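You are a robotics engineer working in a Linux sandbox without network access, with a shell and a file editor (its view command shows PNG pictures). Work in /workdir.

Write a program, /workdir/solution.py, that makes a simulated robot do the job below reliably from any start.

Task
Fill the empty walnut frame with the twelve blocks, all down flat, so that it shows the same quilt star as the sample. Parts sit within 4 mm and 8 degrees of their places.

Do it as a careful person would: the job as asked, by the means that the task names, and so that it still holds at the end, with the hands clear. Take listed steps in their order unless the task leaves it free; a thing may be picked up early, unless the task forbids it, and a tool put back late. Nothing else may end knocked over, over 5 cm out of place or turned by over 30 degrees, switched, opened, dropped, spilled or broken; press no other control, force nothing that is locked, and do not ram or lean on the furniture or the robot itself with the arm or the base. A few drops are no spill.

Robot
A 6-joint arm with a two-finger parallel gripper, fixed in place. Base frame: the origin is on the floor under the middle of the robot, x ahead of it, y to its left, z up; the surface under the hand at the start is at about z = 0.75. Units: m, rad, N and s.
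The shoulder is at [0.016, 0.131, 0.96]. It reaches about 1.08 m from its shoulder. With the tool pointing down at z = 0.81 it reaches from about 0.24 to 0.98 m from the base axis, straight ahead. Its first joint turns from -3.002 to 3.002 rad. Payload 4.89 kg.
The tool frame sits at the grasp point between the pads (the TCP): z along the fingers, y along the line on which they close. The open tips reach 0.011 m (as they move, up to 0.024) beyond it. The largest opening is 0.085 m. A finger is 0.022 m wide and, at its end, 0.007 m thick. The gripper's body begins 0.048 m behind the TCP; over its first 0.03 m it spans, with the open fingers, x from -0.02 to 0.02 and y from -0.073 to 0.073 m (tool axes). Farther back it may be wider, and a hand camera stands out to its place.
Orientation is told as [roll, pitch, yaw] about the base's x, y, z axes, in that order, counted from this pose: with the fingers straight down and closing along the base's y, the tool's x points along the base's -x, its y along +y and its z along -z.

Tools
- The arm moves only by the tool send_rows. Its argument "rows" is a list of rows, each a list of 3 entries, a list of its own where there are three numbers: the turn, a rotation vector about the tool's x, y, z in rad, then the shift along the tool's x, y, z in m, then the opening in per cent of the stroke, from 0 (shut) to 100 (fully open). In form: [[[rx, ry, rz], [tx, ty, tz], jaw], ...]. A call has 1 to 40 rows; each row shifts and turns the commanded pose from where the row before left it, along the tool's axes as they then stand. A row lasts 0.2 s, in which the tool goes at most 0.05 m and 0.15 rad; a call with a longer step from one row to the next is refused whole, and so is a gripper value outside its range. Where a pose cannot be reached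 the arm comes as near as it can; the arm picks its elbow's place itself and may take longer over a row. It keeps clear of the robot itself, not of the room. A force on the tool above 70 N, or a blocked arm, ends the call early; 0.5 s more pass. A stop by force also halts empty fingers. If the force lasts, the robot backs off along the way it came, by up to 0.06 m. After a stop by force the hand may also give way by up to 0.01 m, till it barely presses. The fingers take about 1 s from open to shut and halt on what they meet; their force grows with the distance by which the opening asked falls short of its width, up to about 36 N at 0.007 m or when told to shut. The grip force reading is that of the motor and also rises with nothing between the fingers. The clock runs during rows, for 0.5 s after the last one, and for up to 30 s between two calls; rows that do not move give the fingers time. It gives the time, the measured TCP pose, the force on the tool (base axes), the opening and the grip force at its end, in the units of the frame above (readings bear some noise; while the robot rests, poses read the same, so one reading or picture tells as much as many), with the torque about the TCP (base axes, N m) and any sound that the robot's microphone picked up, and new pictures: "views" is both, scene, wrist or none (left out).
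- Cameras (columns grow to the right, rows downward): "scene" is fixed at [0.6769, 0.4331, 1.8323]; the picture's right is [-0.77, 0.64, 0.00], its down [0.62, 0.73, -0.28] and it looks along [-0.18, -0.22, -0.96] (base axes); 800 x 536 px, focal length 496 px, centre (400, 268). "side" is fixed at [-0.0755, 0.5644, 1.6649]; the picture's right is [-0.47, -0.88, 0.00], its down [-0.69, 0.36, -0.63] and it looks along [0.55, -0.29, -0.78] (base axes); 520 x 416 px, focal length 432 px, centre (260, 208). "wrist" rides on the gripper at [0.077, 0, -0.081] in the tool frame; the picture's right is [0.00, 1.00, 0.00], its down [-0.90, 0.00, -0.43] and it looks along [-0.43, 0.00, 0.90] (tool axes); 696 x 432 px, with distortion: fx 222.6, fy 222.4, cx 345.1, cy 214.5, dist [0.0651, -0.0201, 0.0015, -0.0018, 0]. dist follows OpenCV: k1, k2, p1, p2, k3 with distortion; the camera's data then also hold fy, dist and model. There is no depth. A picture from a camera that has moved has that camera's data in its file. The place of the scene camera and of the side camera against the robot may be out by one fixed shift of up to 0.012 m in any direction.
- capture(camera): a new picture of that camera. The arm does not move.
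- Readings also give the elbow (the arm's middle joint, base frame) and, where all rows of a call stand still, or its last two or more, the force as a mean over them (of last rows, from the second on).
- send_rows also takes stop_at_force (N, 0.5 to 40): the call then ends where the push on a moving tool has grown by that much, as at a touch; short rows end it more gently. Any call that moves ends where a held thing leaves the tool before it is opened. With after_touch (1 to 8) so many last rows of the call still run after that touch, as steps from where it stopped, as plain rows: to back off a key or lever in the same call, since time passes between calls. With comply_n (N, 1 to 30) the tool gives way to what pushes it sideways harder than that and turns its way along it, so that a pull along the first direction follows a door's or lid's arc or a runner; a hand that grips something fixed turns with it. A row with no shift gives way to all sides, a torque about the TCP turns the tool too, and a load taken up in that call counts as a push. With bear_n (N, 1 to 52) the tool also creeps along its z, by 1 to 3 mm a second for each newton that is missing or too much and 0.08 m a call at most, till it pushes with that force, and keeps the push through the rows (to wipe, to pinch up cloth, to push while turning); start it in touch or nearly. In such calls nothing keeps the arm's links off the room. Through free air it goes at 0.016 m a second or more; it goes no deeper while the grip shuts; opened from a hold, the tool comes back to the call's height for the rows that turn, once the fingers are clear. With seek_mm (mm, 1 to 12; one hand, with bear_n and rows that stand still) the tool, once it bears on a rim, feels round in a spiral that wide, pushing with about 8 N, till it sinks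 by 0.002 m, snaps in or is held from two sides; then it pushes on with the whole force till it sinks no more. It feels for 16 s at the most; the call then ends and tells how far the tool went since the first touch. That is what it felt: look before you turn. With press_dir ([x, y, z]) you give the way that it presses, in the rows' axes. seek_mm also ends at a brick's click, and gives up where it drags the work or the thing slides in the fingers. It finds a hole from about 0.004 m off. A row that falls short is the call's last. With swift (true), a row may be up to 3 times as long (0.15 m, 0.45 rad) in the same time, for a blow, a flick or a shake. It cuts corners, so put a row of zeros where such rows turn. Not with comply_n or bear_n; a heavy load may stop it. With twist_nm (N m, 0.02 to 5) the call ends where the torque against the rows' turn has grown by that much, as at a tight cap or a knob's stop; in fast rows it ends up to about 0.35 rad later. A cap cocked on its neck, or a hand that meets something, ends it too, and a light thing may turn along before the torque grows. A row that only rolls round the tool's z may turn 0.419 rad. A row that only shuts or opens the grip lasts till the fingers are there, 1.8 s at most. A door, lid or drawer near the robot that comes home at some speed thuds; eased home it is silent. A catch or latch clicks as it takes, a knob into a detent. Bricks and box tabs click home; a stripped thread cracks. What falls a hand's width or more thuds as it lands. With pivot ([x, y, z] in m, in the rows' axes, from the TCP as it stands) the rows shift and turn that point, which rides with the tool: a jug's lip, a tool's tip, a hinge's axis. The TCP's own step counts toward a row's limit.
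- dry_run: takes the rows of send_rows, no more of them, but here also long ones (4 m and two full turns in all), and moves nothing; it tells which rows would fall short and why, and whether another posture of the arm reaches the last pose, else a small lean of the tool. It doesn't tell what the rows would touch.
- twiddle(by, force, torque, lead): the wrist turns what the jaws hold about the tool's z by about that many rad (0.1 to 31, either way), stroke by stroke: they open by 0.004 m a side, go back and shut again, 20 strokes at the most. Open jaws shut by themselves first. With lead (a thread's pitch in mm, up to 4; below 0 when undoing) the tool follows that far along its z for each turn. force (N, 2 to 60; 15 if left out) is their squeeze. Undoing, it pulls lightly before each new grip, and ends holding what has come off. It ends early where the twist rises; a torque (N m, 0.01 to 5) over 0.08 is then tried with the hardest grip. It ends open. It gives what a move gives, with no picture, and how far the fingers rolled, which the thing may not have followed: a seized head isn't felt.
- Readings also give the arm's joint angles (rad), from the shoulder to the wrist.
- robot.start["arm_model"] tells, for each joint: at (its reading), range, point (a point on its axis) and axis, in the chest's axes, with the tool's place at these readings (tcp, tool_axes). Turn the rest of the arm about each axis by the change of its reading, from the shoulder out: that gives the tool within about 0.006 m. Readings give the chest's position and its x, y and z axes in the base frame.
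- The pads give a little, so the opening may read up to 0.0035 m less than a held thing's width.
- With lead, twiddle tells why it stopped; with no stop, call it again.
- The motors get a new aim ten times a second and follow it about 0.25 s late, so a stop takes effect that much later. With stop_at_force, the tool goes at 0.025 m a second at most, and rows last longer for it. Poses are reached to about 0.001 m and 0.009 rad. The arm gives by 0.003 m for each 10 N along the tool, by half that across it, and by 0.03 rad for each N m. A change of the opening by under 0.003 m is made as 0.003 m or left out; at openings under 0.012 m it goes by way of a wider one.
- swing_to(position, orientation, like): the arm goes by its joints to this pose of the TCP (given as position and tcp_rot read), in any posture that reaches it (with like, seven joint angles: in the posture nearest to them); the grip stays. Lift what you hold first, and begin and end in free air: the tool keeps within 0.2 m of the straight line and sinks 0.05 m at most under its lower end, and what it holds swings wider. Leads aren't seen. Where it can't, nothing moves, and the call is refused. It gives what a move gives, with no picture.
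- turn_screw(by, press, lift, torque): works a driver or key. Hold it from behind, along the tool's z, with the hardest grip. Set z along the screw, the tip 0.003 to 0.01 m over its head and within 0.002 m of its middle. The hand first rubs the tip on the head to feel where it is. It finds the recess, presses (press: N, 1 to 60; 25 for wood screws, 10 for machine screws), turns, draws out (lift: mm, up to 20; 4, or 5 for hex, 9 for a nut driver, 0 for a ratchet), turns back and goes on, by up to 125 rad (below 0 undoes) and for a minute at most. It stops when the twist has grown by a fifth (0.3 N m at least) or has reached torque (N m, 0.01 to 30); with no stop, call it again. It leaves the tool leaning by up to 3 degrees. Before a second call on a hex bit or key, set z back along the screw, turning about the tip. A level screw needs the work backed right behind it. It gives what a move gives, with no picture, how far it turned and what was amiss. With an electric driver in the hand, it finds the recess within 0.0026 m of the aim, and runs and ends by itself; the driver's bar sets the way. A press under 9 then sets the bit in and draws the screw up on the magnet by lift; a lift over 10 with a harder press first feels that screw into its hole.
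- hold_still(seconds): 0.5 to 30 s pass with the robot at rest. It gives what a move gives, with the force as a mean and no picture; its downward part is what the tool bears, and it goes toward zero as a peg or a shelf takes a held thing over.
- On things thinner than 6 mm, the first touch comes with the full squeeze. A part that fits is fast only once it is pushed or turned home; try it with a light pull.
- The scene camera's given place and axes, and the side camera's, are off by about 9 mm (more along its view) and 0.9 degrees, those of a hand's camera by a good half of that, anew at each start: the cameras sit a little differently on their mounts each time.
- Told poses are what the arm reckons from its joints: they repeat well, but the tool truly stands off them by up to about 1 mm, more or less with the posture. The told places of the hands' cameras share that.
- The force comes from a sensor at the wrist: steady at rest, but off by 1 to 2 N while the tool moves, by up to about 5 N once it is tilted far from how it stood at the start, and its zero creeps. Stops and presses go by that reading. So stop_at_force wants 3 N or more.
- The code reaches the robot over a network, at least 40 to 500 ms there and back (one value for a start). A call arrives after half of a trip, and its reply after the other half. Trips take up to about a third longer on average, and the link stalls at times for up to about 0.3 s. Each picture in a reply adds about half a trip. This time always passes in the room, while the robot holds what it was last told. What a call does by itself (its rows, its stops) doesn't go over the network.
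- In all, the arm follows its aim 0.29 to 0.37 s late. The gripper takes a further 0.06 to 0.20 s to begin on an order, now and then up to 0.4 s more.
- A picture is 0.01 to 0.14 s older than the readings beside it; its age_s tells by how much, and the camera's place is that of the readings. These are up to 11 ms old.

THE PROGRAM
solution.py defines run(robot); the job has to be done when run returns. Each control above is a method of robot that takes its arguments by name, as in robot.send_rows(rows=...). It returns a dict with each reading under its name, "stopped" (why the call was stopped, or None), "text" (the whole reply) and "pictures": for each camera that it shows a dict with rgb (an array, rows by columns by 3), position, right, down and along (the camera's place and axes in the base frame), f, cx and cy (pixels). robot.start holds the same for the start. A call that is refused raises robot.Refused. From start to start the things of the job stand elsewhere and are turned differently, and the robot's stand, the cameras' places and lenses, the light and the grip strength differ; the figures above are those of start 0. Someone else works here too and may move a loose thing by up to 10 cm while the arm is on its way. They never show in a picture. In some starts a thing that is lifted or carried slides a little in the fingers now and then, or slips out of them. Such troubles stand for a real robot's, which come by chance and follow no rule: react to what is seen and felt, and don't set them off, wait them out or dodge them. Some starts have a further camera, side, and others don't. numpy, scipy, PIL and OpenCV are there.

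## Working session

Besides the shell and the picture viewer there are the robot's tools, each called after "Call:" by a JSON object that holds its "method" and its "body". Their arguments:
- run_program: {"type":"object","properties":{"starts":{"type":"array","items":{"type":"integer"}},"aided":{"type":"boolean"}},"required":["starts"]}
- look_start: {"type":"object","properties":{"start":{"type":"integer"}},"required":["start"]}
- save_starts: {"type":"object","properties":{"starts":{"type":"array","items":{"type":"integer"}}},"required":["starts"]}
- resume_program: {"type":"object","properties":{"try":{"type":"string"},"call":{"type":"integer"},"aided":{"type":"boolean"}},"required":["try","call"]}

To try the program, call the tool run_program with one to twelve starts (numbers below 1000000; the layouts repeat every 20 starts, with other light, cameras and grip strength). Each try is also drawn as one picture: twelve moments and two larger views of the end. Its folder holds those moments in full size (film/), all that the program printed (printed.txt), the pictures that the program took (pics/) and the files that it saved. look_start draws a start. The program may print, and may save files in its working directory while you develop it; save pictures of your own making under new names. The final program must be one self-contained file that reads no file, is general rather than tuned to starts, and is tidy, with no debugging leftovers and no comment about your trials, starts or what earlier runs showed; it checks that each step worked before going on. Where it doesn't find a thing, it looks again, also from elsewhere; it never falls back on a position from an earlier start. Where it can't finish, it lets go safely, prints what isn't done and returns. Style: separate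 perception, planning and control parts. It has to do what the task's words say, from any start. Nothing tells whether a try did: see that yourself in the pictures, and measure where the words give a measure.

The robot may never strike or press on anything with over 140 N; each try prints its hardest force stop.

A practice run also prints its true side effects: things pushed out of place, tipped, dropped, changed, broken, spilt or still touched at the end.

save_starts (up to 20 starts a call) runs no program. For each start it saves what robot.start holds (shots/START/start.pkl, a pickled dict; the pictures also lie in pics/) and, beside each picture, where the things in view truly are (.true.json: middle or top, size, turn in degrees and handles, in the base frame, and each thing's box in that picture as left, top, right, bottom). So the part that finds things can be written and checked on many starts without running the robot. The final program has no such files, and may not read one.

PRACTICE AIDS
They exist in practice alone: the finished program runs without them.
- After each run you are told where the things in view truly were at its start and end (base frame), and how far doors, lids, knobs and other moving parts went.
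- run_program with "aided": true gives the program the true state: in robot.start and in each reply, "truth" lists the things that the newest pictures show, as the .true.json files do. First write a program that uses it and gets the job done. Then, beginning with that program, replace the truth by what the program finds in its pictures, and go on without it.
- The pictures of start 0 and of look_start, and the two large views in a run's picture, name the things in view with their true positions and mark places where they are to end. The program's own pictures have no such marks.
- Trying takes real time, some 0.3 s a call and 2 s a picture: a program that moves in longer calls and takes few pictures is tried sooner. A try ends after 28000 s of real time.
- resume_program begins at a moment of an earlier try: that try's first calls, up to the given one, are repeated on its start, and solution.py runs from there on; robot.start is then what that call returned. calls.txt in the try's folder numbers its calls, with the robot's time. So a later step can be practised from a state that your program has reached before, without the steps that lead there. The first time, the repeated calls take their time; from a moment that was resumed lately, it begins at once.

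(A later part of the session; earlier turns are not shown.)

```bash
cd /workdir; cat src/a_head.py src/b_view.py src/c_frame.py
```

```text
"""Fill the walnut frame with the twelve blocks so that it shows the sample's quilt star.

The file has five parts: shapes, perception, planning, control and the job itself.
Lengths are in metres and angles in radians, in the robot's base frame unless stated.
"""
from copy import copy
from dataclasses import dataclass, field, replace
from functools import cached_property, lru_cache
from itertools import product

import cv2
import numpy as np
from scipy.ndimage import gaussian_filter, maximum_filter
from scipy.spatial.transform import Rotation

# ======================================================================================
# Shapes
# ======================================================================================

TABLE_Z = 0.75
BLOCK_HALF = np.array([0.017, 0.017, 0.011])
BEVEL = 0.0012
FRAME_HALF, POCKET_HALF, HUB_HALF, DISC_RADIUS = 0.082, 0.0705, 0.0345, 0.029
FRAME_HEIGHT, FLOOR_HEIGHT = 0.020, 0.012
CELL = 0.035
PAD_HALF_WIDTH = 0.011
COLOURS = ("yellow", "red", "teal")
PAINTS = COLOURS + ("white",)
WOOD_HUE = np.array([1.13, 0.885, 0.47])
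QUARTER = np.pi / 2
UP = np.array([0.0, 0.0, 1.0])
TOOL_DOWN = np.diag([-1.0, 1.0, -1.0])


def wrap(angle, period=2 * np.pi):
    return (angle + period / 2) % period - period / 2


def turn(axis, angle):
    """Rotation matrices about the x, y or z axis (0, 1, 2) for one angle or many."""
    vector = np.asarray(angle, float)[..., None] * np.eye(3)[axis]
    return Rotation.from_rotvec(vector).as_matrix()


def ramp(value, low, high):
    """-1 at `low`, +1 at `high`, linear between them and constant beyond."""
    return np.clip(2 * (value - low) / (high - low) - 1, -1, 1)


def lattice(*axes):
    return np.stack(np.meshgrid(*axes, indexing="ij"), -1).reshape(-1, len(axes))


def unit(vector):
    return vector / np.linalg.norm(vector)


@dataclass(eq=False)
class Box:
    """A cuboid by its middle, its axes (columns) and its half sizes."""
    centre: np.ndarray
    axes: np.ndarray
    half: np.ndarray

    @property
    def yaw(self):
        return np.arctan2(self.axes[1, 0], self.axes[0, 0])

    def to_world(self, points):
        return np.asarray(points) @ self.axes.T + self.centre

    def to_local(self, points):
        return (np.asarray(points) - self.centre) @ self.axes

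    def corners(self, margin=0.0):
        return self.to_world(lattice(*[(-1, 1)] * 3) * (self.half + margin))

    def skin(self, spacing):
        """Points all over the surface."""
        points = lattice(*(np.linspace(-half, half, int(np.ceil(2 * half / spacing)) + 1) for half in self.half))
        return self.to_world(points[(np.abs(points) > self.half - 1e-6).any(1)])

    def shifted(self, shift):
        return replace(self, centre=self.centre + shift)

    def distance(self, points):
        """Distance of points from the surface, negative inside."""
        over = np.abs(self.to_local(points)) - self.half
        return np.linalg.norm(np.maximum(over, 0), axis=-1) + np.minimum(over.max(-1), 0)

    def hides(self, points, eye, margin=0.0):
        """Which of the points have this box between themselves and the eye."""
        origin = self.to_local(eye)
        ray = self.to_local(points) - origin + 1e-12
        a, b = (-self.half - margin - origin) / ray, (self.half + margin - origin) / ray
        enter, leave = np.minimum(a, b).max(-1), np.maximum(a, b).min(-1)
        return (enter < leave) & (enter < 1) & (leave > 0)


@dataclass(eq=False)
class Block(Box):
    """A star point block has its colour where x + y > 0 and is white elsewhere.

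    A block counts as studied when its pose comes from close views on three sides.
    """
    colour: str = "yellow"
    studied: bool = False

    @property
    def lies_flat(self):
        return abs(self.axes[2, 2]) > 0.999 and self.centre[2] < TABLE_Z + BLOCK_HALF[2] + 0.002

    def painted_parts(self, margin):
        """The corners of its parts, by their paint."""
        corners = self.corners(margin)
        return {"yellow": corners} if self.colour == "yellow" else {self.colour: corners[2:], "white": corners[:6]}

    def lookalikes(self):
        """The same block with each choice of axes that fits its paint."""
        spins = turn(2, QUARTER * np.arange(4 if self.colour == "yellow" else 1))
        flips = np.eye(3), np.array([[0, 1, 0], [1, 0, 0], [0, 0, -1]])
        return [replace(self, axes=self.axes @ flip @ spin) for flip in flips for spin in spins]

    def twin_like(self, other):
        """The lookalike whose axes come nearest to another block's."""
        return max(self.lookalikes(), key=lambda twin: np.sum(twin.axes * other.axes))


def frame_box(x, y, yaw):
    return Box(np.array([x, y, TABLE_Z + FRAME_HEIGHT / 2]), turn(2, yaw),
               np.array([FRAME_HALF, FRAME_HALF, FRAME_HEIGHT / 2]))


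@dataclass
class Pose:
    """A tool pose. The yaw is not wrapped, as it tells how far the wrist is wound."""
    position: np.ndarray
    yaw: float = 0.0
    pitch: float = 0.0
    roll: float = 0.0

    @cached_property
    def axes(self):
        return Rotation.from_euler("xyz", [self.roll, self.pitch, self.yaw]).as_matrix() @ TOOL_DOWN

    @property
    def vector(self):
        return np.r_[self.position, self.yaw, self.pitch, self.roll]

    def shifted(self, shift):
        return replace(self, position=self.position + shift)

    def backed(self, distance):
        return self.shifted(-distance * self.axes[:, 2])

    def towards(self, other, share):
        vector = self.vector + share * (other.vector - self.vector)
        return Pose(vector[:3], *vector[3:])

    def steps_to(self, other, shift, angle):
        """Poses on the way to another, at most that far and that angle apart."""
        change = other.vector - self.vector
        count = int(max(np.linalg.norm(change[:3]) / shift, np.abs(change[3:]).sum() / angle)) + 1
        return [self.towards(other, (i + 1) / count) for i in range(count)]

    def offset_to(self, other):
        """The turn and the shift that lead to another pose, in this one's tool axes."""
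        return Rotation.from_matrix(self.axes.T @ other.axes).as_rotvec(), (other.position - self.position) @ self.axes


def finger_reach(opening):
    """How far the fingertips stand beyond the TCP."""
    return np.interp(opening, [0, 0.034, 0.047, 0.065, 0.085], [0.0239, 0.0232, 0.0219, 0.018, 0.011])


def hand_boxes(opening):
    """Pads, knuckles, links, palm and body of the gripper in the tool frame."""
    tip, side = finger_reach(opening), opening / 2
    spans = [(PAD_HALF_WIDTH, side, side + 0.008, tip - 0.022, tip),
             (0.014, side, side + 0.016, tip - 0.045, tip - 0.022),
             (0.020, side - 0.003, side + 0.033, tip - 0.060, tip - 0.045),
             (0.020, min(side, 0.02) - 0.008, 0.073, -0.085, tip - 0.060)]
    boxes = [Box(np.array([0, sign * (y0 + y1) / 2, (z0 + z1) / 2]), np.eye(3),
                 np.array([x, (y1 - y0) / 2, (z1 - z0) / 2]))
             for x, y0, y1, z0, z1 in spans for sign in (-1, 1)]
    return boxes + [Box(np.array([0, 0, -0.06]), np.eye(3), np.array([0.02, 0.02, 0.012])),
                    Box(np.array([0, 0, -0.11]), np.eye(3), np.array([0.036, 0.04, 0.045]))]


def carried(box, pose):
    """A box given in the tool frame, in the base frame."""
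    return replace(box, centre=pose.position + pose.axes @ box.centre, axes=pose.axes @ box.axes)


def in_hand(box, pose):
    """A box given in the base frame, in the tool frame."""
    return replace(box, centre=(box.centre - pose.position) @ pose.axes, axes=pose.axes.T @ box.axes)


# ======================================================================================
# Perception
# ======================================================================================

class View:
    """A picture with its camera.

    `mount` (shift, turn) corrects the camera's told place, `gains` take out its colour cast.
    """

    def __init__(self, picture, tool=None, opening=None, mount=np.zeros(6), gains=np.ones(3)):
        self.rgb = np.asarray(picture["rgb"])
        self.told_eye = np.array(picture["position"], float)
        told_axes = np.array([picture["right"], picture["down"], picture["along"]], float).T
        self.told_axes = Rotation.from_matrix(told_axes).as_matrix()
        self.focal = np.array([picture["f"], picture.get("fy", picture["f"])])
        self.middle = np.array([picture["cx"], picture["cy"]])
        self.distortion = picture.get("dist", np.zeros(5))
        self.tool, self.opening = tool, opening
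        self.set_mount(mount)
        self.set_gains(gains)

    def set_mount(self, mount):
        self.eye = self.told_eye + self.told_axes @ mount[:3]
        self.axes = self.told_axes @ Rotation.from_rotvec(mount[3:]).as_matrix()
        self.__dict__.pop("usable", None)

    def set_gains(self, gains):
        self.gains = np.float32(gains)
        for derived in ("paint", "warm", "grain"):
            self.__dict__.pop(derived, None)

    def project(self, points):
        """Pixels of points; those beyond the lens's field land far outside the picture."""
        local = (points - self.eye) @ self.axes
        depth = np.maximum(local[..., 2], 1e-3)
        beyond = np.maximum(np.hypot(local[..., 0], local[..., 1]) / (1.87 * depth), 1)
        x, y = local[..., 0] / (depth * beyond), local[..., 1] / (depth * beyond)
        k1, k2, p1, p2, k3 = self.distortion
        r2 = x * x + y * y
        gain = 1 + r2 * (k1 + r2 * (k2 + r2 * k3))
        u = x * gain + 2 * p1 * x * y + p2 * (r2 + 2 * x * x)
        v = y * gain + 2 * p2 * x * y + p1 * (r2 + 2 * y * y)
        return np.stack([u * beyond, v * beyond], -1) * self.focal + self.middle

    def outline(self, bodies):
        """Mask of the pixels covered by convex bodies, each given by its corners."""
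        mask = np.zeros(self.rgb.shape[:2], np.uint8)
        for corners in bodies:
            if ((corners - self.eye) @ self.axes[:, 2]).max() > 0:
                pixels = np.clip(self.project(corners), -4000, 4000)
                cv2.fillConvexPoly(mask, cv2.convexHull(pixels.round().astype(np.int32)), 1)
        return mask > 0

    def ignoring(self, blocks, boxes):
        """This view without the paint that known blocks account for, and without any on the boxes."""
        view = copy(self)
        view.paint = self.paint.copy()
        parts = [block.painted_parts(0.002) for block in blocks]
        for index, name in enumerate(PAINTS):
            covered = self.outline([part[name] for part in parts if name in part] + [box.corners() for box in boxes])
            view.paint[covered, index] = np.minimum(view.paint[covered, index], 0)
        return view

    @cached_property
    def usable(self):
        """1 where the picture shows the room, 0 on the hand and in the squeezed corners."""
        rows, columns = np.indices(self.rgb.shape[:2])
        radius = np.hypot(columns - self.middle[0], rows - self.middle[1]) / self.focal[0]
        mask = radius < 1.68
        if self.tool is not None:
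            mask &= ~self.outline(carried(box, self.tool).corners(0.001) for box in hand_boxes(self.opening))
        return mask.astype(np.float32)

    @property
    def image(self):
        return cv2.transform(self.rgb.astype(np.float32), np.diag(self.gains))

    def tones(self):
        """Log brightness, yellowness and redness; shade hardly changes the last two."""
        red, green, blue = np.log(cv2.GaussianBlur(self.image, (0, 0), 0.8) + 4).transpose(2, 0, 1)
        return (red + green) / 2, (red + green) / 2 - blue, red - green

    def against_wood(self, light, yellowness, redness):
        """Tones measured against the bare table around each pixel, the yellowness as a share of the table's."""
        woody = (self.usable > 0) & (yellowness > 0.3) & (np.abs(redness - 0.23) < 0.15)
        woody &= light > np.percentile(light, 75) - 0.7

        def around(tone, scale):
            usual = np.median(tone[woody]) if woody.any() else np.median(tone)
            small = np.clip(np.where(woody, tone, usual)[::4, ::4] * scale, 0, 255).astype(np.uint8)
            return cv2.resize(cv2.medianBlur(small, 45), tone.shape[::-1]).astype(np.float32) / scale

        share = yellowness / np.maximum(around(yellowness, 160), 0.1)
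        return light - around(light, 44), share, redness - around(redness, 300)

    @cached_property
    def paint(self):
        """Per pixel, in the order of PAINTS: +1 for surely that paint, -1 for surely not."""
        tones = self.tones()
        light, share, redness = self.against_wood(*tones)
        green_over_blue = tones[1] - tones[2] / 2
        red_over_green = 2 * np.exp(light) * np.sinh(tones[2] / 2)
        yellow = np.minimum.reduce([ramp(share, 1.05, 1.35), ramp(np.abs(redness), 0.3, 0.15), ramp(light, -1.3, -1)])
        red = np.minimum(np.maximum(ramp(redness, 0.2, 0.5), ramp(red_over_green, 0.25, 0.45)),
                         ramp(green_over_blue + 0.25 * np.clip(light, -1.3, 0), 0.4, 0.2))
        teal = np.minimum(ramp(redness, -0.3, -0.6), ramp(np.abs(green_over_blue), 0.5, 0.3))
        white = np.minimum.reduce([ramp(share, 0.8, 0.5), ramp(np.abs(redness + 0.15), 0.35, 0.2),
                                   ramp(light, -0.8, -0.45)])
        return (np.dstack([yellow, red, teal, white]) * self.usable[..., None]).astype(np.float32)

    @cached_property
    def warm(self):
        """Like the yellow paint's map, but only meant to tell it from walnut and other paints."""
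        light, share, redness = self.against_wood(*self.tones())
        warm = np.minimum.reduce([ramp(share, 0.5, 0.85), ramp(np.abs(redness), 0.35, 0.2), ramp(light, -0.8, -0.5)])
        return (warm * self.usable).astype(np.float32)

    def bare(self):
        """1 where the picture shows bare wood, so that nothing stands along that ray."""
        light, share, redness = self.against_wood(*self.tones())
        wood = (share > 0.7) & (np.abs(redness) < 0.14) & (light > -0.65)
        return cv2.erode((wood * self.usable).astype(np.float32), np.ones((3, 3)))

    @cached_property
    def grain(self):
        """Per pixel, the direction across the edge there as (cos, sin) of twice its angle."""
        logs = np.log(cv2.GaussianBlur(self.image, (0, 0), 0.8) + 20)
        dx, dy = (cv2.Sobel(logs, -1, *order, scale=1 / 8) for order in ((1, 0), (0, 1)))
        xx, yy, xy = (dx * dx).mean(-1), (dy * dy).mean(-1), (dx * dy).mean(-1)
        power = xx + yy
        floor = 0.018 ** 2 + 2 * np.median(power) + 0.5 * cv2.dilate(power, np.ones((3, 3)))
        field = np.dstack([xx - yy, 2 * xy]) * (1.5 * self.usable / (power + floor))[..., None]
        return cv2.GaussianBlur(field.astype(np.float32), (0, 0), 0.8)


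def pick(image, pixels):
    """Interpolated values of an image at pixels (..., 2); 0 outside it."""
    flat = np.asarray(pixels, np.float32).reshape(-1, 2)
    count = len(flat)
    flat = np.concatenate([flat, np.zeros((1024 - count % 1024, 2), np.float32)])
    values = cv2.remap(image, flat.reshape(-1, 1024, 2), None, cv2.INTER_LINEAR)
    return values.reshape(-1, *image.shape[2:])[:count].reshape(pixels.shape[:-1] + image.shape[2:])


@dataclass
class Edges:
    """Points of a model (its own frame) with the picture's edges found for them."""
    points: np.ndarray
    pixels: np.ndarray
    normals: np.ndarray
    weights: np.ndarray
    trust: np.ndarray

    def misses(self, view, box):
        return ((view.project(box.to_world(self.points)) - self.pixels) * self.normals).sum(-1)

    def agreement(self, view, box):
        agrees = (np.abs(self.misses(view, box)) < 1.2) & (self.weights > 0)
        return (agrees * self.trust).sum() / max(self.trust.sum(), 25)


def find_edges(view, box, points, tangents, reach, trust, darker=None):
    """Search `reach` pixels to either side of a model's edge points for the picture's edge.

    With `darker` (a direction in the model for each point) only edges count
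    at which the brightness falls that way.
    """
    world = box.to_world(points)
    pixels = view.project(world)
    along = view.project(world + 1e-3 * tangents @ box.axes.T) - pixels
    along /= np.linalg.norm(along, axis=-1, keepdims=True)
    normals = along[:, ::-1] * [1, -1]
    steps = np.arange(-reach - 1.5, reach + 1.6, 0.5)
    lines = pixels[:, None] + steps[:, None] * normals[:, None]
    strips = lines[:, :, None] + np.arange(-2, 3)[:, None] * along[:, None, None]
    profile = pick(view.image, strips).mean(2)
    slope = (profile[:, 4:] + profile[:, 3:-1] - profile[:, 1:-3] - profile[:, :-4]) / 3
    if darker is None:
        strength = np.linalg.norm(slope, axis=-1) / np.sqrt(3)
    else:
        way = view.project(world + 1e-3 * darker @ box.axes.T) - pixels
        strength = -slope[..., :2].mean(-1) * np.sign((way * normals).sum(-1))[:, None]
    steps = steps[3:-3]
    before, here, after = strength[:, :-2], strength[:, 1:-1], strength[:, 2:]
    merit = np.where((here >= before) & (here > after), here, 0) / (1 + (steps / reach) ** 2)
    best = (np.arange(len(points)), merit.argmax(1))
    bend = np.minimum(before[best] - 2 * here[best] + after[best], -1e-6)
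    offset = steps[best[1]] + np.clip(0.25 * (before[best] - after[best]) / bend, -0.5, 0.5)
    weights = np.clip((here[best] - 2) / 8, 0, 1) * (merit[best] > 0)
    return Edges(points, pixels + offset[:, None] * normals, normals, weights * trust, trust)


def robust_fit(misses, start, scale, firmness=1.0):
    """Parameters that make the misses small, playing down those beyond `scale`.

    Each parameter times its firmness counts as one more miss.
    """
    p, nudges = np.array(start, float), 1e-5 * np.eye(len(start))
    stiffness = np.square(firmness) * np.ones(len(p))
    for _ in range(6):
        now = misses(p)
        slopes = np.array([misses(p + nudge) - now for nudge in nudges]) / 1e-5
        weighted = slopes / (1 + (now / scale) ** 2)
        p -= np.linalg.solve(weighted @ slopes.T + np.diag(stiffness), weighted @ now + stiffness * p)
    return p


# ---- the frame -----------------------------------------------------------------------

def square_ring(half, count=20):
    side = np.stack([np.full(count, half), np.linspace(-half, half, count, endpoint=False), np.zeros(count)], -1)
    return np.concatenate([side @ quarter.T for quarter in turn(2, QUARTER * np.arange(4))])


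def spot_frame(view):
    """How well the best place matches, and that frame: a pale disc in a dark hub and rim."""
    def light_on(points):
        pixels = view.project(points)
        return np.where(pick(view.usable, pixels) > 0.99, pick(picture, pixels), np.nan)

    picture, step = view.tones()[0], 0.003
    x, y = np.arange(0.15, 1.15, step), np.arange(-0.7, 1.0, step)
    places = lattice(x, y, [TABLE_Z + FRAME_HEIGHT])
    light = light_on(places).reshape(len(x), len(y))
    dx, dy = np.nan_to_num(np.gradient(cv2.GaussianBlur(light, (5, 5), 1)))
    squareness = ((dx + 1j * dy) ** 4 / (dx * dx + dy * dy + 1e-3) ** 1.5).ravel()
    light = np.nan_to_num(light, nan=np.median(picture))
    radius = np.hypot(*(np.indices((25, 25)) - 12)) * step
    disc, ring = radius < DISC_RADIUS - 0.002, np.abs(radius - HUB_HALF + 0.001) < 0.0025
    contrast = cv2.filter2D(light, -1, (disc / disc.sum() - ring / ring.sum()).astype(np.float32))
    peaks = np.flatnonzero(contrast == cv2.dilate(contrast, np.ones((15, 15))))
    best = (0.0, None)
    for peak in peaks[np.argsort(-contrast.flat[peaks])[:30]]:
        distance = np.hypot(*(places - places[peak]).T[:2])
        yaw = np.angle(squareness[np.abs(distance - FRAME_HALF - 0.005) < 0.018].sum()) / 4
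        rim, outside = (light_on(places[peak] + square_ring(FRAME_HALF + d) @ turn(2, -yaw)) for d in (-0.006, 0.009))
        darker = np.nan_to_num(np.clip(outside - rim, -0.8, 0.8)).mean()
        paler = np.nan_to_num(np.clip(light.flat[peak] - rim, -0.8, 0.5)).mean()
        match = np.cbrt(np.clip(contrast.flat[peak], 0, 0.7) * max(darker, 0) * max(paler, 0))
        if match > best[0]:
            best = (match, frame_box(*places[peak, :2], yaw))
    return best


def frame_edges(view, frame, hiders, reach):
    """The disc's rim and the frame's outline as found in a view."""
    top = FRAME_HEIGHT / 2
    angles = np.linspace(0, 2 * np.pi, 48, endpoint=False)
    outward = np.stack([np.cos(angles), np.sin(angles), 0 * angles], -1)
    points, darker, trust = [outward * DISC_RADIUS + top * UP], [outward], [np.ones(len(angles))]
    eye = frame.to_local(view.eye)
    spots = np.linspace(-0.076, 0.076, 24)[:, None]
    for side in turn(2, QUARTER * np.arange(4)):
        wall_shows = eye @ side[:, 0] > FRAME_HALF
        points.append(side[:, 0] * FRAME_HALF + spots * side[:, 1] + (-top if wall_shows else top) * UP)
        darker.append(np.tile(-side[:, 0], (len(spots), 1)))
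        trust.append(np.full(len(spots), 0.2 if wall_shows else 1.0))
    points, darker, trust = np.concatenate(points), np.concatenate(darker), np.concatenate(trust)
    clear = np.ones(len(points), bool)
    for shift in (-0.003, 0.003):
        clear &= pick(view.usable, view.project(frame.to_world(points + shift * darker))) > 0.99
    for box in hiders:
        clear &= ~box.hides(frame.to_world(points), view.eye, 0.002)
    return find_edges(view, frame, points[clear], np.cross(UP, darker[clear]), reach, trust[clear], darker[clear])


def moved_frame(frame, change):
    return frame_box(*([*frame.centre[:2], frame.yaw] + change))


def fit_frame(view, frame, hiders):
    """The frame's place from its edges in one view, and the share of them that agree."""
    for reach in (8, 4, 2):
        edges = frame_edges(view, frame, hiders(frame), reach)
        if (edges.weights > 0).sum() < 25:
            return frame, 0.0
        change = robust_fit(lambda p: edges.weights * edges.misses(view, moved_frame(frame, p)),
                            np.zeros(3), reach / 4, [300, 300, 30])
        frame = moved_frame(frame, change)
    return frame, edges.agreement(view, frame)


def fit_mount(views, frame, found, mount, scale):
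    """The camera mount and the frame that best explain the edges found in views."""
    def misses(p):
        for view in views:
            view.set_mount(p[:6])
        moved = moved_frame(frame, p[6:])
        return np.concatenate([edges.weights * edges.misses(view, moved) for view, edges in zip(views, found)])

    p = robust_fit(misses, np.r_[mount, np.zeros(3)], scale, np.repeat([400 * scale, 200 * scale, 1], 3))
    misses(p)
    return p[:6], moved_frame(frame, p[6:])


def sight_frame(view):
    """The frame's rough place and its edges for a camera whose mount is unknown, or None."""
    best, most = None, 0.7
    for nearer in (0.0, 0.008, -0.008, 0.016, -0.016, 0.024, -0.024):
        mount = np.r_[0, 0, nearer, 0, 0, 0]
        view.set_mount(mount)
        frame = spot_frame(view)[1]
        if frame is None:
            continue
        for reach in (8, 5, 3, 2):
            edges = frame_edges(view, frame, (), reach)
            mount, frame = fit_mount([view], frame, [edges], mount, reach / 4)
        if len(edges.points) > 60 and edges.agreement(view, frame) > most:
            best, most = (frame, edges, mount), edges.agreement(view, frame)
        if most > 0.9:
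            break
    return best


def balance_colours(views, frame):
    """Set and return the gains that give the bare table round the frame its hue in neutral light."""
    around = frame.to_world(np.concatenate([square_ring(FRAME_HALF + gap) for gap in (0.02, 0.035, 0.05)]))
    colours = []
    for view in views:
        pixels = view.project(around - FRAME_HEIGHT / 2 * UP)
        colours.append(pick(view.rgb, pixels)[pick(view.usable, pixels) > 0.99])
    gains = WOOD_HUE / np.maximum(np.median(np.concatenate(colours), axis=0), 1)
    gains /= np.sqrt(gains[0] * gains[1])
    for view in views:
        view.set_gains(gains)
    return gains


def calibrate(views, sightings):
    """The camera mount that makes views of the frame agree, that frame and the worst agreement."""
    frame, _, mount = sightings[-1]
    found = [replace(edges, points=edges.points @ turn(2, np.round((frame.yaw - seen.yaw) / QUARTER) * QUARTER))
             for seen, edges, _ in sightings]
    for scale in (4, 1):
        mount, frame = fit_mount(views, frame, found, mount, scale)
    for reach in (3, 2):
        found = [frame_edges(view, frame, (), reach) for view in views]
        mount, frame = fit_mount(views, frame, found, mount, reach / 6)
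    return mount, frame, min(edges.agreement(view, frame) for view, edges in zip(views, found))
```

```bash
cd /workdir; cat src/d_block.py src/e_star.py src/f_relief.py
```

```text
# ---- the blocks ----------------------------------------------------------------------

SEARCH_EXTENT = (0.33, 0.62)
MOST_SPOTS = 28


@lru_cache
def block_faces(spacing):
    """Sample points on a block's faces, their normals, and whether they bear its colour."""
    points, normals = [], []
    for axis, sign in product(range(3), (-1, 1)):
        counts = np.round(2 * BLOCK_HALF / spacing).astype(int)
        ticks = [(np.arange(n) + 0.5) * 2 * half / n - half for n, half in zip(counts, BLOCK_HALF)]
        ticks[axis] = [sign * BLOCK_HALF[axis]]
        points.append(lattice(*ticks))
        normals.append(np.tile(sign * np.eye(3)[axis], (len(points[-1]), 1)))
    points, normals = np.concatenate(points), np.concatenate(normals)
    off_seam = np.abs(points[:, 0] + points[:, 1]) > 1e-4
    return points[off_seam], normals[off_seam], (points[:, 0] + points[:, 1] > 0)[off_seam]


@lru_cache
def block_lines(two_tone):
    """Sample points on a block's edges and seams, their tangents and the faces that meet there."""
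    basis, rows = np.eye(3), []
    shares = np.linspace(-0.8, 0.8, 6)
    for along in range(3):
        a, b = (along + 1) % 3, (along + 2) % 3
        for sign_a, sign_b, share in product((-1, 1), (-1, 1), shares):
            point = (sign_a * basis[a] + sign_b * basis[b]) * (BLOCK_HALF - BEVEL / 3)
            rows.append((point + share * basis[along] * BLOCK_HALF, basis[along], sign_a * basis[a], sign_b * basis[b]))
    for sign, share in product((-1, 1), shares) if two_tone else ():
        rows.append((np.array([share, -share, sign]) * BLOCK_HALF, np.array([0.7, -0.7, 0]), sign * UP, sign * UP))
    return [np.array(column) for column in zip(*rows)]


def paint_match(view, colour, centres, axes, spacing=0.0043, swell=0.0):
    """For many poses: the summed paint agreement and the seen and whole area, in block faces."""
    points, normals, coloured = block_faces(spacing)
    points = points * (1 + swell / BLOCK_HALF)
    sight = np.einsum("ni,nij->nj", view.eye - centres, axes)
    sight /= np.linalg.norm(sight, axis=1, keepdims=True)
    area = np.maximum(sight @ normals.T, 0) * (spacing / (2 * BLOCK_HALF[0])) ** 2
    facing = area.any(0)
    pixels = view.project(centres[:, None] + points[facing] @ axes.transpose(0, 2, 1))
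    paint, area = pick(view.paint, pixels), area[:, facing]
    white = PAINTS.index("yellow" if colour == "yellow" else "white")
    value = np.where(coloured[facing], paint[..., PAINTS.index(colour)], paint[..., white])
    return (area * value).sum(1), (area * pick(view.usable, pixels)).sum(1), area.sum(1)


def edge_match(view, colour, centres, axes):
    """For many poses: how well the picture's edges run along the block's, 0 to about 1."""
    points, tangents, first, second = block_lines(colour != "yellow")
    sight = np.einsum("ni,nij->nj", view.eye - centres, axes)[:, None] - points
    shows_first, shows_second = (sight * first).sum(-1) > 0, (sight * second).sum(-1) > 0
    crease = shows_first & shows_second & (first != second).any(1)
    weight = (shows_first | shows_second) * np.where(crease, 0.4, 1.0)
    pixels, ahead = (view.project(centres[:, None] + p @ axes.transpose(0, 2, 1))
                     for p in (points, points + 1e-3 * tangents))
    du, dv = np.moveaxis(ahead - pixels, -1, 0)
    length = np.hypot(du, dv) + 1e-9
    grain = pick(view.grain, pixels)
    value = (grain[..., 0] * (dv * dv - du * du) - grain[..., 1] * 2 * du * dv) / length ** 2
    return (weight * length * value).sum(1) / (weight * length).sum(1)


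def block_match(views, colour, centres, axes):
    return np.mean([paint_match(view, colour, centres, axes)[0] / 1.4 + edge_match(view, colour, centres, axes)
                    for view in views], axis=0)


def climb(score, start, spread, rounds, count, shrink=0.65):
    """Maximise a score of many parameter rows by ever narrower random search."""
    random = np.random.default_rng(0)
    best, spread = np.array(start, float), np.array(spread, float)
    for _ in range(rounds):
        trials = best + spread * random.normal(size=(count, len(best))) * (np.arange(count) > 0)[:, None]
        values = score(trials)
        best, spread = trials[values.argmax()], spread * shrink
    return best, values.max()


def views_of(point, views, count=3):
    """The nearest views that show the surroundings of a point."""
    around = point + lattice(*[(-0.012, 0.012)] * 3)
    showing = [view for view in views if pick(view.usable, view.project(around)).mean() > 0.6]
    return sorted(showing, key=lambda view: np.linalg.norm(view.eye - point))[:count]


def fit_flat_block(views, colour, near, radius=0.015):
    """The block lying flat with its middle near a point, at that point's height."""
    def poses(rows):
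        return np.c_[rows[:, :2], np.full(len(rows), near[2])], turn(2, rows[:, 2])

    offsets = np.linspace(-radius, radius, 7)
    yaws = np.arange(0, QUARTER, 0.27) if colour == "yellow" else np.arange(0, 2 * np.pi, 0.4)
    rows = lattice(near[0] + offsets, near[1] + offsets, yaws)
    rough = sum(paint_match(view, colour, *poses(rows), spacing=0.0068)[0] for view in views[:2])
    starts = [rows[rough.argmax()]]
    if colour == "yellow":
        starts = [starts[0] + [0, 0, extra] for extra in (-0.5, 0, 0.5)]

    def score(trials):
        return block_match(views, colour, *poses(trials))

    row = max((climb(score, start, (0.003, 0.003, 0.15), 3, 50) for start in starts), key=lambda r: r[1])[0]
    centres, axes = poses(climb(score, row, (0.001, 0.001, 0.06), 4, 40)[0][None])
    return Block(centres[0], axes[0], BLOCK_HALF, colour)


def block_evidence(view, block):
    """Paint agreement, its excess over the surroundings, and edge agreement, where it is seen."""
    pose = block.centre[None], block.axes[None]
    inside, seen, whole = (value[0] for value in paint_match(view, block.colour, *pose))
    swollen, swollen_seen, _ = (value[0] for value in paint_match(view, block.colour, *pose, swell=0.008))
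    inside /= max(seen, 0.05)
    around = (swollen / max(swollen_seen, 0.05) - 0.4 * inside) / 0.6
    return np.array([inside, inside - around, edge_match(view, block.colour, *pose)[0] * whole / max(seen, 0.05)])


def paint_spots(view, colour, middle, extent):
    """Places around a point where a block's worth of that paint stands out."""
    step, height = 0.003, TABLE_Z + 1.5 * BLOCK_HALF[2]
    x, y = (middle[i] + np.arange(-extent[i], extent[i], step) for i in (0, 1))
    places = lattice(x, y, [height])
    paint = pick(view.paint, view.project(places))[:, PAINTS.index(colour)].reshape(len(x), len(y))
    seen = pick(view.usable, view.project(places)).reshape(paint.shape)
    share = (paint + seen) / 2
    contrast = cv2.GaussianBlur(share, (0, 0), 0.008 / step) - cv2.GaussianBlur(share, (0, 0), 0.03 / step)
    peaks = np.flatnonzero((contrast == cv2.dilate(contrast, np.ones((9, 9)))) & (contrast > 0.15))
    return [(contrast.flat[peak], places[peak]) for peak in peaks]


def is_sure(views, block):
    """Whether the views bear out a block in that pose."""
    inside, excess, edges = np.mean([block_evidence(view, block) for view in views], axis=0)
    least = 0.2 if block.colour != "yellow" else -0.3
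    return inside > least and edges > 0.2 and excess + 2 * edges > 1.65


def find_flat_blocks(views, colour, middle, taken):
    """Blocks of a colour flat on the table, the surest first; none in the `taken` boxes."""
    spots = [spot for view in views for spot in paint_spots(view, colour, middle, SEARCH_EXTENT)]
    tried, found = [], []
    for _, place in sorted(spots, key=lambda spot: -spot[0]):
        if len(tried) == MOST_SPOTS:
            break
        place = np.r_[place[:2], TABLE_Z + BLOCK_HALF[2]]
        near = views_of(place, views)
        if len(near) < 2 or any(np.linalg.norm(place - other) < 0.018 for other in tried):
            continue
        if any(box.distance(place) < 0.006 for box in [*taken, *(block for _, block in found)]):
            continue
        tried.append(place)
        block = fit_flat_block(near, colour, place)
        if is_sure(near, block) and all(box.distance(block.centre) > 0.012 for box in taken):
            _, excess, edges = np.mean([block_evidence(view, block) for view in near], axis=0)
            found.append((excess + 2 * edges, block))
    blocks = []
    for _, block in sorted(found, key=lambda item: -item[0]):
        if all(np.linalg.norm(block.centre - other.centre) > 0.028 for other in blocks):
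            blocks.append(block)
    return blocks


def paint_clumps(views, colour, place):
    """The points near a place, on the table or above it, around which a block's paints crowd most."""
    ticks, heights = np.arange(-0.1, 0.101, 0.004), np.arange(0.011, 0.052, 0.004)
    points = lattice(place[0] + ticks, place[1] + ticks, TABLE_Z + heights)
    paint = np.mean([pick(view.paint, view.project(points)).clip(0) for view in views], axis=0)
    paint = paint.reshape(len(ticks), len(ticks), len(heights), len(PAINTS))
    coloured = paint[..., PAINTS.index(colour)]
    painted = coloured if colour == "yellow" else coloured + paint[..., PAINTS.index("white")]
    crowd = gaussian_filter(painted ** 2, 2) - 0.6 * gaussian_filter(painted ** 2, (6, 6, 2))
    crowd, clumps = (crowd * np.sqrt(gaussian_filter(coloured, 3))).ravel(), []
    for _ in range(5):
        clumps.append(points[crowd.argmax()])
        crowd[np.linalg.norm(points - clumps[-1], axis=1) < 0.028] = -np.inf
    return clumps


def fit_free_block(views, colour, clumps, others):
    """The best fitting block in any pose near one of the points, outside the table and other blocks."""
    def intrusion(centres, axes):
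        depth = TABLE_Z - centres[:, 2] + np.abs(axes[:, 2]) @ BLOCK_HALF
        for other in others:
            depth = np.maximum(depth, BLOCK_HALF[2] - other.distance(centres))
        return 100 * np.maximum(depth - 0.001, 0)

    def refine(centre, axes, spread, rounds):
        def poses(rows):
            return rows[:, :3], Rotation.from_rotvec(rows[:, 3:]).as_matrix() @ axes

        row, value = climb(lambda rows: block_match(views, colour, *poses(rows)) - intrusion(*poses(rows)),
                           np.r_[centre, 0, 0, 0], np.repeat([spread, 55 * spread], 3), rounds, 60, 0.78)
        return value, row[:3], poses(row[None])[1][0]

    fits = []
    for clump in clumps:
        axes = Rotation.random(2000, random_state=0).as_matrix()
        centres = clump + np.random.default_rng(0).normal(0, 0.004, (len(axes), 3))
        rough = np.mean([paint_match(view, colour, centres, axes, spacing=0.0068)[0] for view in views], axis=0)
        fits += [refine(centres[i], axes[i], 0.004, 3) for i in np.argsort(intrusion(centres, axes) - rough)[:9]]
    for count, spread, rounds in ((12, 0.003, 5), (3, 0.0015, 6)):
        fits = [refine(*fit[1:], spread, rounds) for fit in sorted(fits, key=lambda fit: -fit[0])[:count]]
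    return Block(*max(fits, key=lambda fit: fit[0])[1:], BLOCK_HALF, colour)


def find_block_near(views, colour, place, others, sample):
    """A block of that colour, however it lies, within a hand's width of a place; or None."""
    def score(block):
        return block_match(views, colour, block.centre[None], block.axes[None])[0]

    views = [view.ignoring(others, sample) for view in views]
    others = [other for other in others if np.linalg.norm(other.centre - place) < 0.18]
    block = fit_free_block(views, colour, paint_clumps(views, colour, place), others)
    flat = fit_flat_block(views, colour, np.r_[block.centre[:2], TABLE_Z + BLOCK_HALF[2]], 0.009)
    note("free", colour, block.centre.round(3), block.axes[2].round(2), round(score(block), 2), round(score(flat), 2), np.mean([block_evidence(view, block) for view in views], axis=0).round(2))
    if score(flat) > score(block) - 0.12 and all(other.distance(flat.centre) > 0.012 for other in others):
        block = flat
    return replace(block, studied=True) if is_sure(views, block) else None


def held_edges(view, block, reach):
    """The outline of a held block's front, the front and back edges of its top, and its seam."""
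    axes = block.axes.T @ view.tool.axes
    front = np.eye(3)[np.abs(axes[:, 0]).argmax()] * np.sign(axes[np.abs(axes[:, 0]).argmax(), 0])
    up = -np.eye(3)[np.abs(axes[:, 2]).argmax()] * np.sign(axes[np.abs(axes[:, 2]).argmax(), 2])
    side = np.cross(up, front)
    lines = [((front - up) * BLOCK_HALF, side, 0.75, 9),
             ((up - front) * BLOCK_HALF + front * BEVEL, side, 0.6, 7),
             ((up + front) * BLOCK_HALF - front * BEVEL, side, 0.6, 5),
             ((front + side) * BLOCK_HALF, up, 0.65, 6),
             ((front - side) * BLOCK_HALF, up, 0.65, 6)]
    if block.colour != "yellow":
        lines.append((up * BLOCK_HALF, np.array([1.0, -1.0, 0.0]), 0.65, 9))
    points = np.concatenate([middle + np.linspace(-span, span, count)[:, None] * tangent * BLOCK_HALF
                             for middle, tangent, span, count in lines])
    tangents = np.concatenate([np.tile(tangent, (count, 1)) for _, tangent, _, count in lines])
    return find_edges(view, block, points, tangents, reach, np.ones(len(points)))


def fit_held_block(view, expected):
    """The block between the fingers, or None, and whether it has slid from where it was taken."""
    tool = view.tool.axes

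    def poses(rows):
        spin = Rotation.from_rotvec(rows[:, 3:] * tool[:, 1]).as_matrix()
        return expected.centre + rows[:, :3] @ tool.T, spin @ expected.axes

    def block_for(row):
        centres, axes = poses(row[None])
        return replace(expected, centre=centres[0], axes=axes[0])

    def score(rows):
        return block_match([view], expected.colour, *poses(rows))

    def refine(row, firmness):
        for reach in (3, 2):
            edges = held_edges(view, block_for(row), reach)
            row = robust_fit(lambda p: edges.weights * edges.misses(view, block_for(p)), row, 0.5, firmness)
        return row, np.sum(edges.weights * np.exp(-(edges.misses(view, block_for(row)) / 0.7) ** 2)) / len(edges.points)

    firm, firm_fit = refine(climb(score, np.zeros(4), (0.001, 0.0004, 0, 0), 4, 30)[0], [100, 100, 200, 60])
    loose, loose_fit = refine(climb(score, firm, (0.004, 0.0004, 0.004, 0.15), 9, 120, 0.7)[0], [30, 100, 30, 1])
    gain = np.diff(score(np.array([firm, loose])))[0]
    slid = gain > 0.12 or (loose_fit > firm_fit + 0.15 and gain > -0.03)
    row, fit = (loose, loose_fit) if slid else (firm, firm_fit)
    block = block_for(row)
    if fit < 0.3 or block_evidence(view, block)[0] < -0.2:
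        return None, slid
    # A block never slides upwards: one that seems higher only looks larger than it is.
    sight = block.centre - view.eye
    return block.shifted(sight * min(expected.centre[2] - block.centre[2], 0) / sight[2]), slid


# ---- the star ------------------------------------------------------------------------

CELLS = [cell for cell in product((-1.5, -0.5, 0.5, 1.5), repeat=2) if 1.5 in np.abs(cell)]
SAMPLE_Z = TABLE_Z + 0.09
DESIGNS = [("yellow", 0)] + list(product(("red", "teal"), range(4)))


def design_match(view, centres, axes):
    """For many poses of a star's face: each cell's agreement with each design, and its share seen."""
    spots = lattice(*[np.linspace(-0.0135, 0.0135, 6)] * 2, [0.0])
    points = (np.c_[CELLS, np.zeros(len(CELLS))][:, None] * CELL + spots).reshape(-1, 3)
    pixels = view.project(centres[:, None] + points @ axes.transpose(0, 2, 1))
    pixels = pixels.reshape(len(centres), len(CELLS), len(spots), 2)
    paint = pick(view.paint, pixels)
    side = np.sign(np.round(turn(2, QUARTER * np.arange(4)) @ [1, 1, 0] @ spots.T, 6)).T
    coloured, white = (side > 0) / np.abs(side).sum(0), (side < 0) / np.abs(side).sum(0)
    matches = [pick(view.warm, pixels).mean(-1, keepdims=True)]
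    matches += [paint[..., PAINTS.index(colour)] @ coloured + paint[..., 3] @ white for colour in ("red", "teal")]
    return np.concatenate(matches, -1), pick(view.usable, pixels).mean(-1)


def spot_sample(views, frame):
    """The place above the table, away from the frame, where red, teal and white crowd most."""
    step = 0.006
    x, y = np.arange(0.2, 1.2, step), np.arange(-0.7, 1.2, step)
    places = lattice(x, y, [SAMPLE_Z])
    crowd = np.zeros((len(x), len(y)))
    for view in views:
        pixels = view.project(places).reshape(len(x), len(y), 2)
        shares = cv2.GaussianBlur(np.maximum(pick(view.paint, pixels)[..., 1:], 0), (0, 0), 0.03 / step)
        crowd += np.cbrt(shares.min(-1) ** 2 * shares[..., 2])
    crowd = np.where(frame.distance(places) > 0.1, crowd.ravel(), 0)
    return middle_of_star(views, places[crowd.argmax()])


def middle_of_star(views, place):
    """The point near a place at which the views' sight lines to the middle of the red and teal cross."""
    offsets = lattice(*[np.linspace(-0.11, 0.11, 56)] * 2)
    offsets = offsets[np.linalg.norm(offsets, axis=1) < 0.11]
    for _ in range(4):
        stiffness, pull = 0.3 * np.diag([0.01, 0.01, 1]), np.zeros(3)
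        for view in views:
            sight = unit(place - view.eye)
            around = offsets @ np.linalg.svd(sight[None])[2][1:]
            weights = pick(view.paint, view.project(place + around))[:, 1:3].clip(0).sum(1)
            stiffness += weights.sum() / 200 * (np.eye(3) - np.outer(sight, sight))
            pull += weights @ around / 200
        pull[2] += 0.3 * (SAMPLE_Z - place[2])
        place = place + np.linalg.solve(stiffness, pull)
    return place


def read_sample(views, near):
    """The sample's face as a flat box and its designs by cell, or None if it can't be read.

    The face's x axis points up its slope and its z axis out of it.
    """
    def poses(rows):
        return rows[:, :3], turn(2, rows[:, 3]) @ turn(1, -rows[:, 4])

    def score(rows):
        centres, axes = poses(rows)
        return sum(design_match(view, centres, axes)[0][..., 1:].max(-1).clip(0).sum(-1) ** 2
                   * (((view.eye - centres) * axes[..., 2]).sum(-1) > 0) for view in views)

    heading = np.arctan2(*(near - views[0].eye)[1::-1])
    spread = np.array([0.012, 0.012, 0.012, 0.5, 0.3])
    rows = np.r_[near, heading, 0.8] + spread * np.random.default_rng(0).normal(size=(4000, 5))
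    fits = list(zip(rows, np.concatenate([score(part) for part in np.split(rows, 10)])))
    for count, share in ((6, 0.3), (3, 0.2), (1, 0.15)):
        fits = [climb(score, row, share * spread, 7, 80, 0.8) for row, _ in sorted(fits, key=lambda f: -f[1])[:count]]
    centres, axes = poses(fits[0][0][None])
    matches, seen = zip(*(design_match(view, centres, axes) for view in views))
    match = np.sum(matches, axis=0)[0] / np.maximum(np.sum(seen, axis=0)[0], 0.5)[:, None]
    star = {}
    for cell, row in zip(CELLS, match):
        second, best = np.sort(row[1:])[-2:]
        if best > 0.45 and best > second + 0.15:
            star[cell] = DESIGNS[1 + row[1:].argmax()]
        elif best < 0.2 and row[0] > -0.5:
            star[cell] = DESIGNS[0]
    if sorted(colour for colour, _ in star.values()) != sorted(COLOURS * 4):
        return None
    return Box(centres[0], axes[0], np.array([FRAME_HALF, FRAME_HALF, 0.0])), star


def sample_boxes(face):
    """The room taken by the sample: its board, the foot under it and the prop behind it."""
    board = Box(face.to_world([0, 0, -0.017]), face.axes, face.half + 0.017 * UP)
    level = turn(2, face.yaw)
    depth = (board.corners() @ level)[:, 0]
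    middle, half = board.centre @ level, np.ptp(depth) / 2
    height = board.centre[2] - TABLE_Z
    foot = Box(level @ [middle[0] - 0.005, middle[1], TABLE_Z + 0.012], level, np.array([half + 0.01, FRAME_HALF, 0.012]))
    prop = Box(level @ [middle[0] + half / 2, middle[1], TABLE_Z + height / 2], level,
               np.array([half / 2, 0.06, height / 2]))
    return [board, foot, prop]


def seated(frame, cell, design):
    """The block of that design as it lies when it is down in its cell."""
    centre = [cell[0] * CELL, cell[1] * CELL, FLOOR_HEIGHT - FRAME_HEIGHT / 2 + BLOCK_HALF[2]]
    return Block(frame.to_world(centre), frame.axes @ turn(2, design[1] * QUARTER), BLOCK_HALF, design[0])


def cell_agreement(views, frame, star):
    """For each cell of the frame, how well it shows its design (-1 to 1); NaN where unseen."""
    face = frame.to_world((FLOOR_HEIGHT - FRAME_HEIGHT / 2 + 2 * BLOCK_HALF[2]) * UP)
    matches, seen = zip(*(design_match(view, face[None], frame.axes[None]) for view in views))
    match, seen = np.sum(matches, axis=0)[0], np.sum(seen, axis=0)[0]
    return {cell: match[i, DESIGNS.index(star[cell])] / seen[i] if seen[i] > 0.6 else np.nan
            for i, cell in enumerate(CELLS)}


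# ---- the rest of the table -----------------------------------------------------------

class Relief:
    """The room above the table in small cubes: those that no view has seen through may be solid."""
    STEP, OVERHANG = 0.008, 0.048
    CORNER, SHAPE = np.array([0.1, -0.8, TABLE_Z + 0.002]), (138, 238, 22)

    def __init__(self):
        self.unseen = np.ones(self.SHAPE, bool)
        self.solid = np.zeros(self.SHAPE)

    def add(self, views, known):
        """Take in views. The `known` boxes are dealt with elsewhere, and the room short of them is free."""
        for view in views:
            open_rays = np.maximum(view.bare(), view.outline(box.corners(0.003) for box in known) * view.usable)
            for cubes in np.array_split(np.argwhere(self.unseen), 20):
                seen = pick(open_rays, view.project(self.CORNER + self.STEP * cubes)) > 0.5
                self.unseen[tuple(cubes[seen].T)] = False
        x, y, z = (self.CORNER[i] + self.STEP * np.arange(self.SHAPE[i]) for i in range(3))
        corners = np.concatenate([box.corners() for box in known])
        front = np.min(corners[:, :1] + 0.15 * np.abs(y - corners[:, 1:2]), axis=0)
        unseen = self.unseen & (x[:, None] > front + 0.02)[..., None]
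        standing = np.logical_and.accumulate(unseen, axis=2)
        width = 2 * round(self.OVERHANG / self.STEP) + 1
        weight = np.minimum((z - z[0]) / 0.03, 1) * (z < z[-1])
        self.solid = unseen * maximum_filter(standing, (width, width, 1)) * weight

    def doubt(self, points):
        """For each point, from 0 where it is free to 1 where something may be in the way."""
        cubes = np.clip(np.round((points - self.CORNER) / self.STEP).astype(int), 0, np.array(self.SHAPE) - 1)
        return self.solid[tuple(np.moveaxis(cubes, -1, 0))]
```

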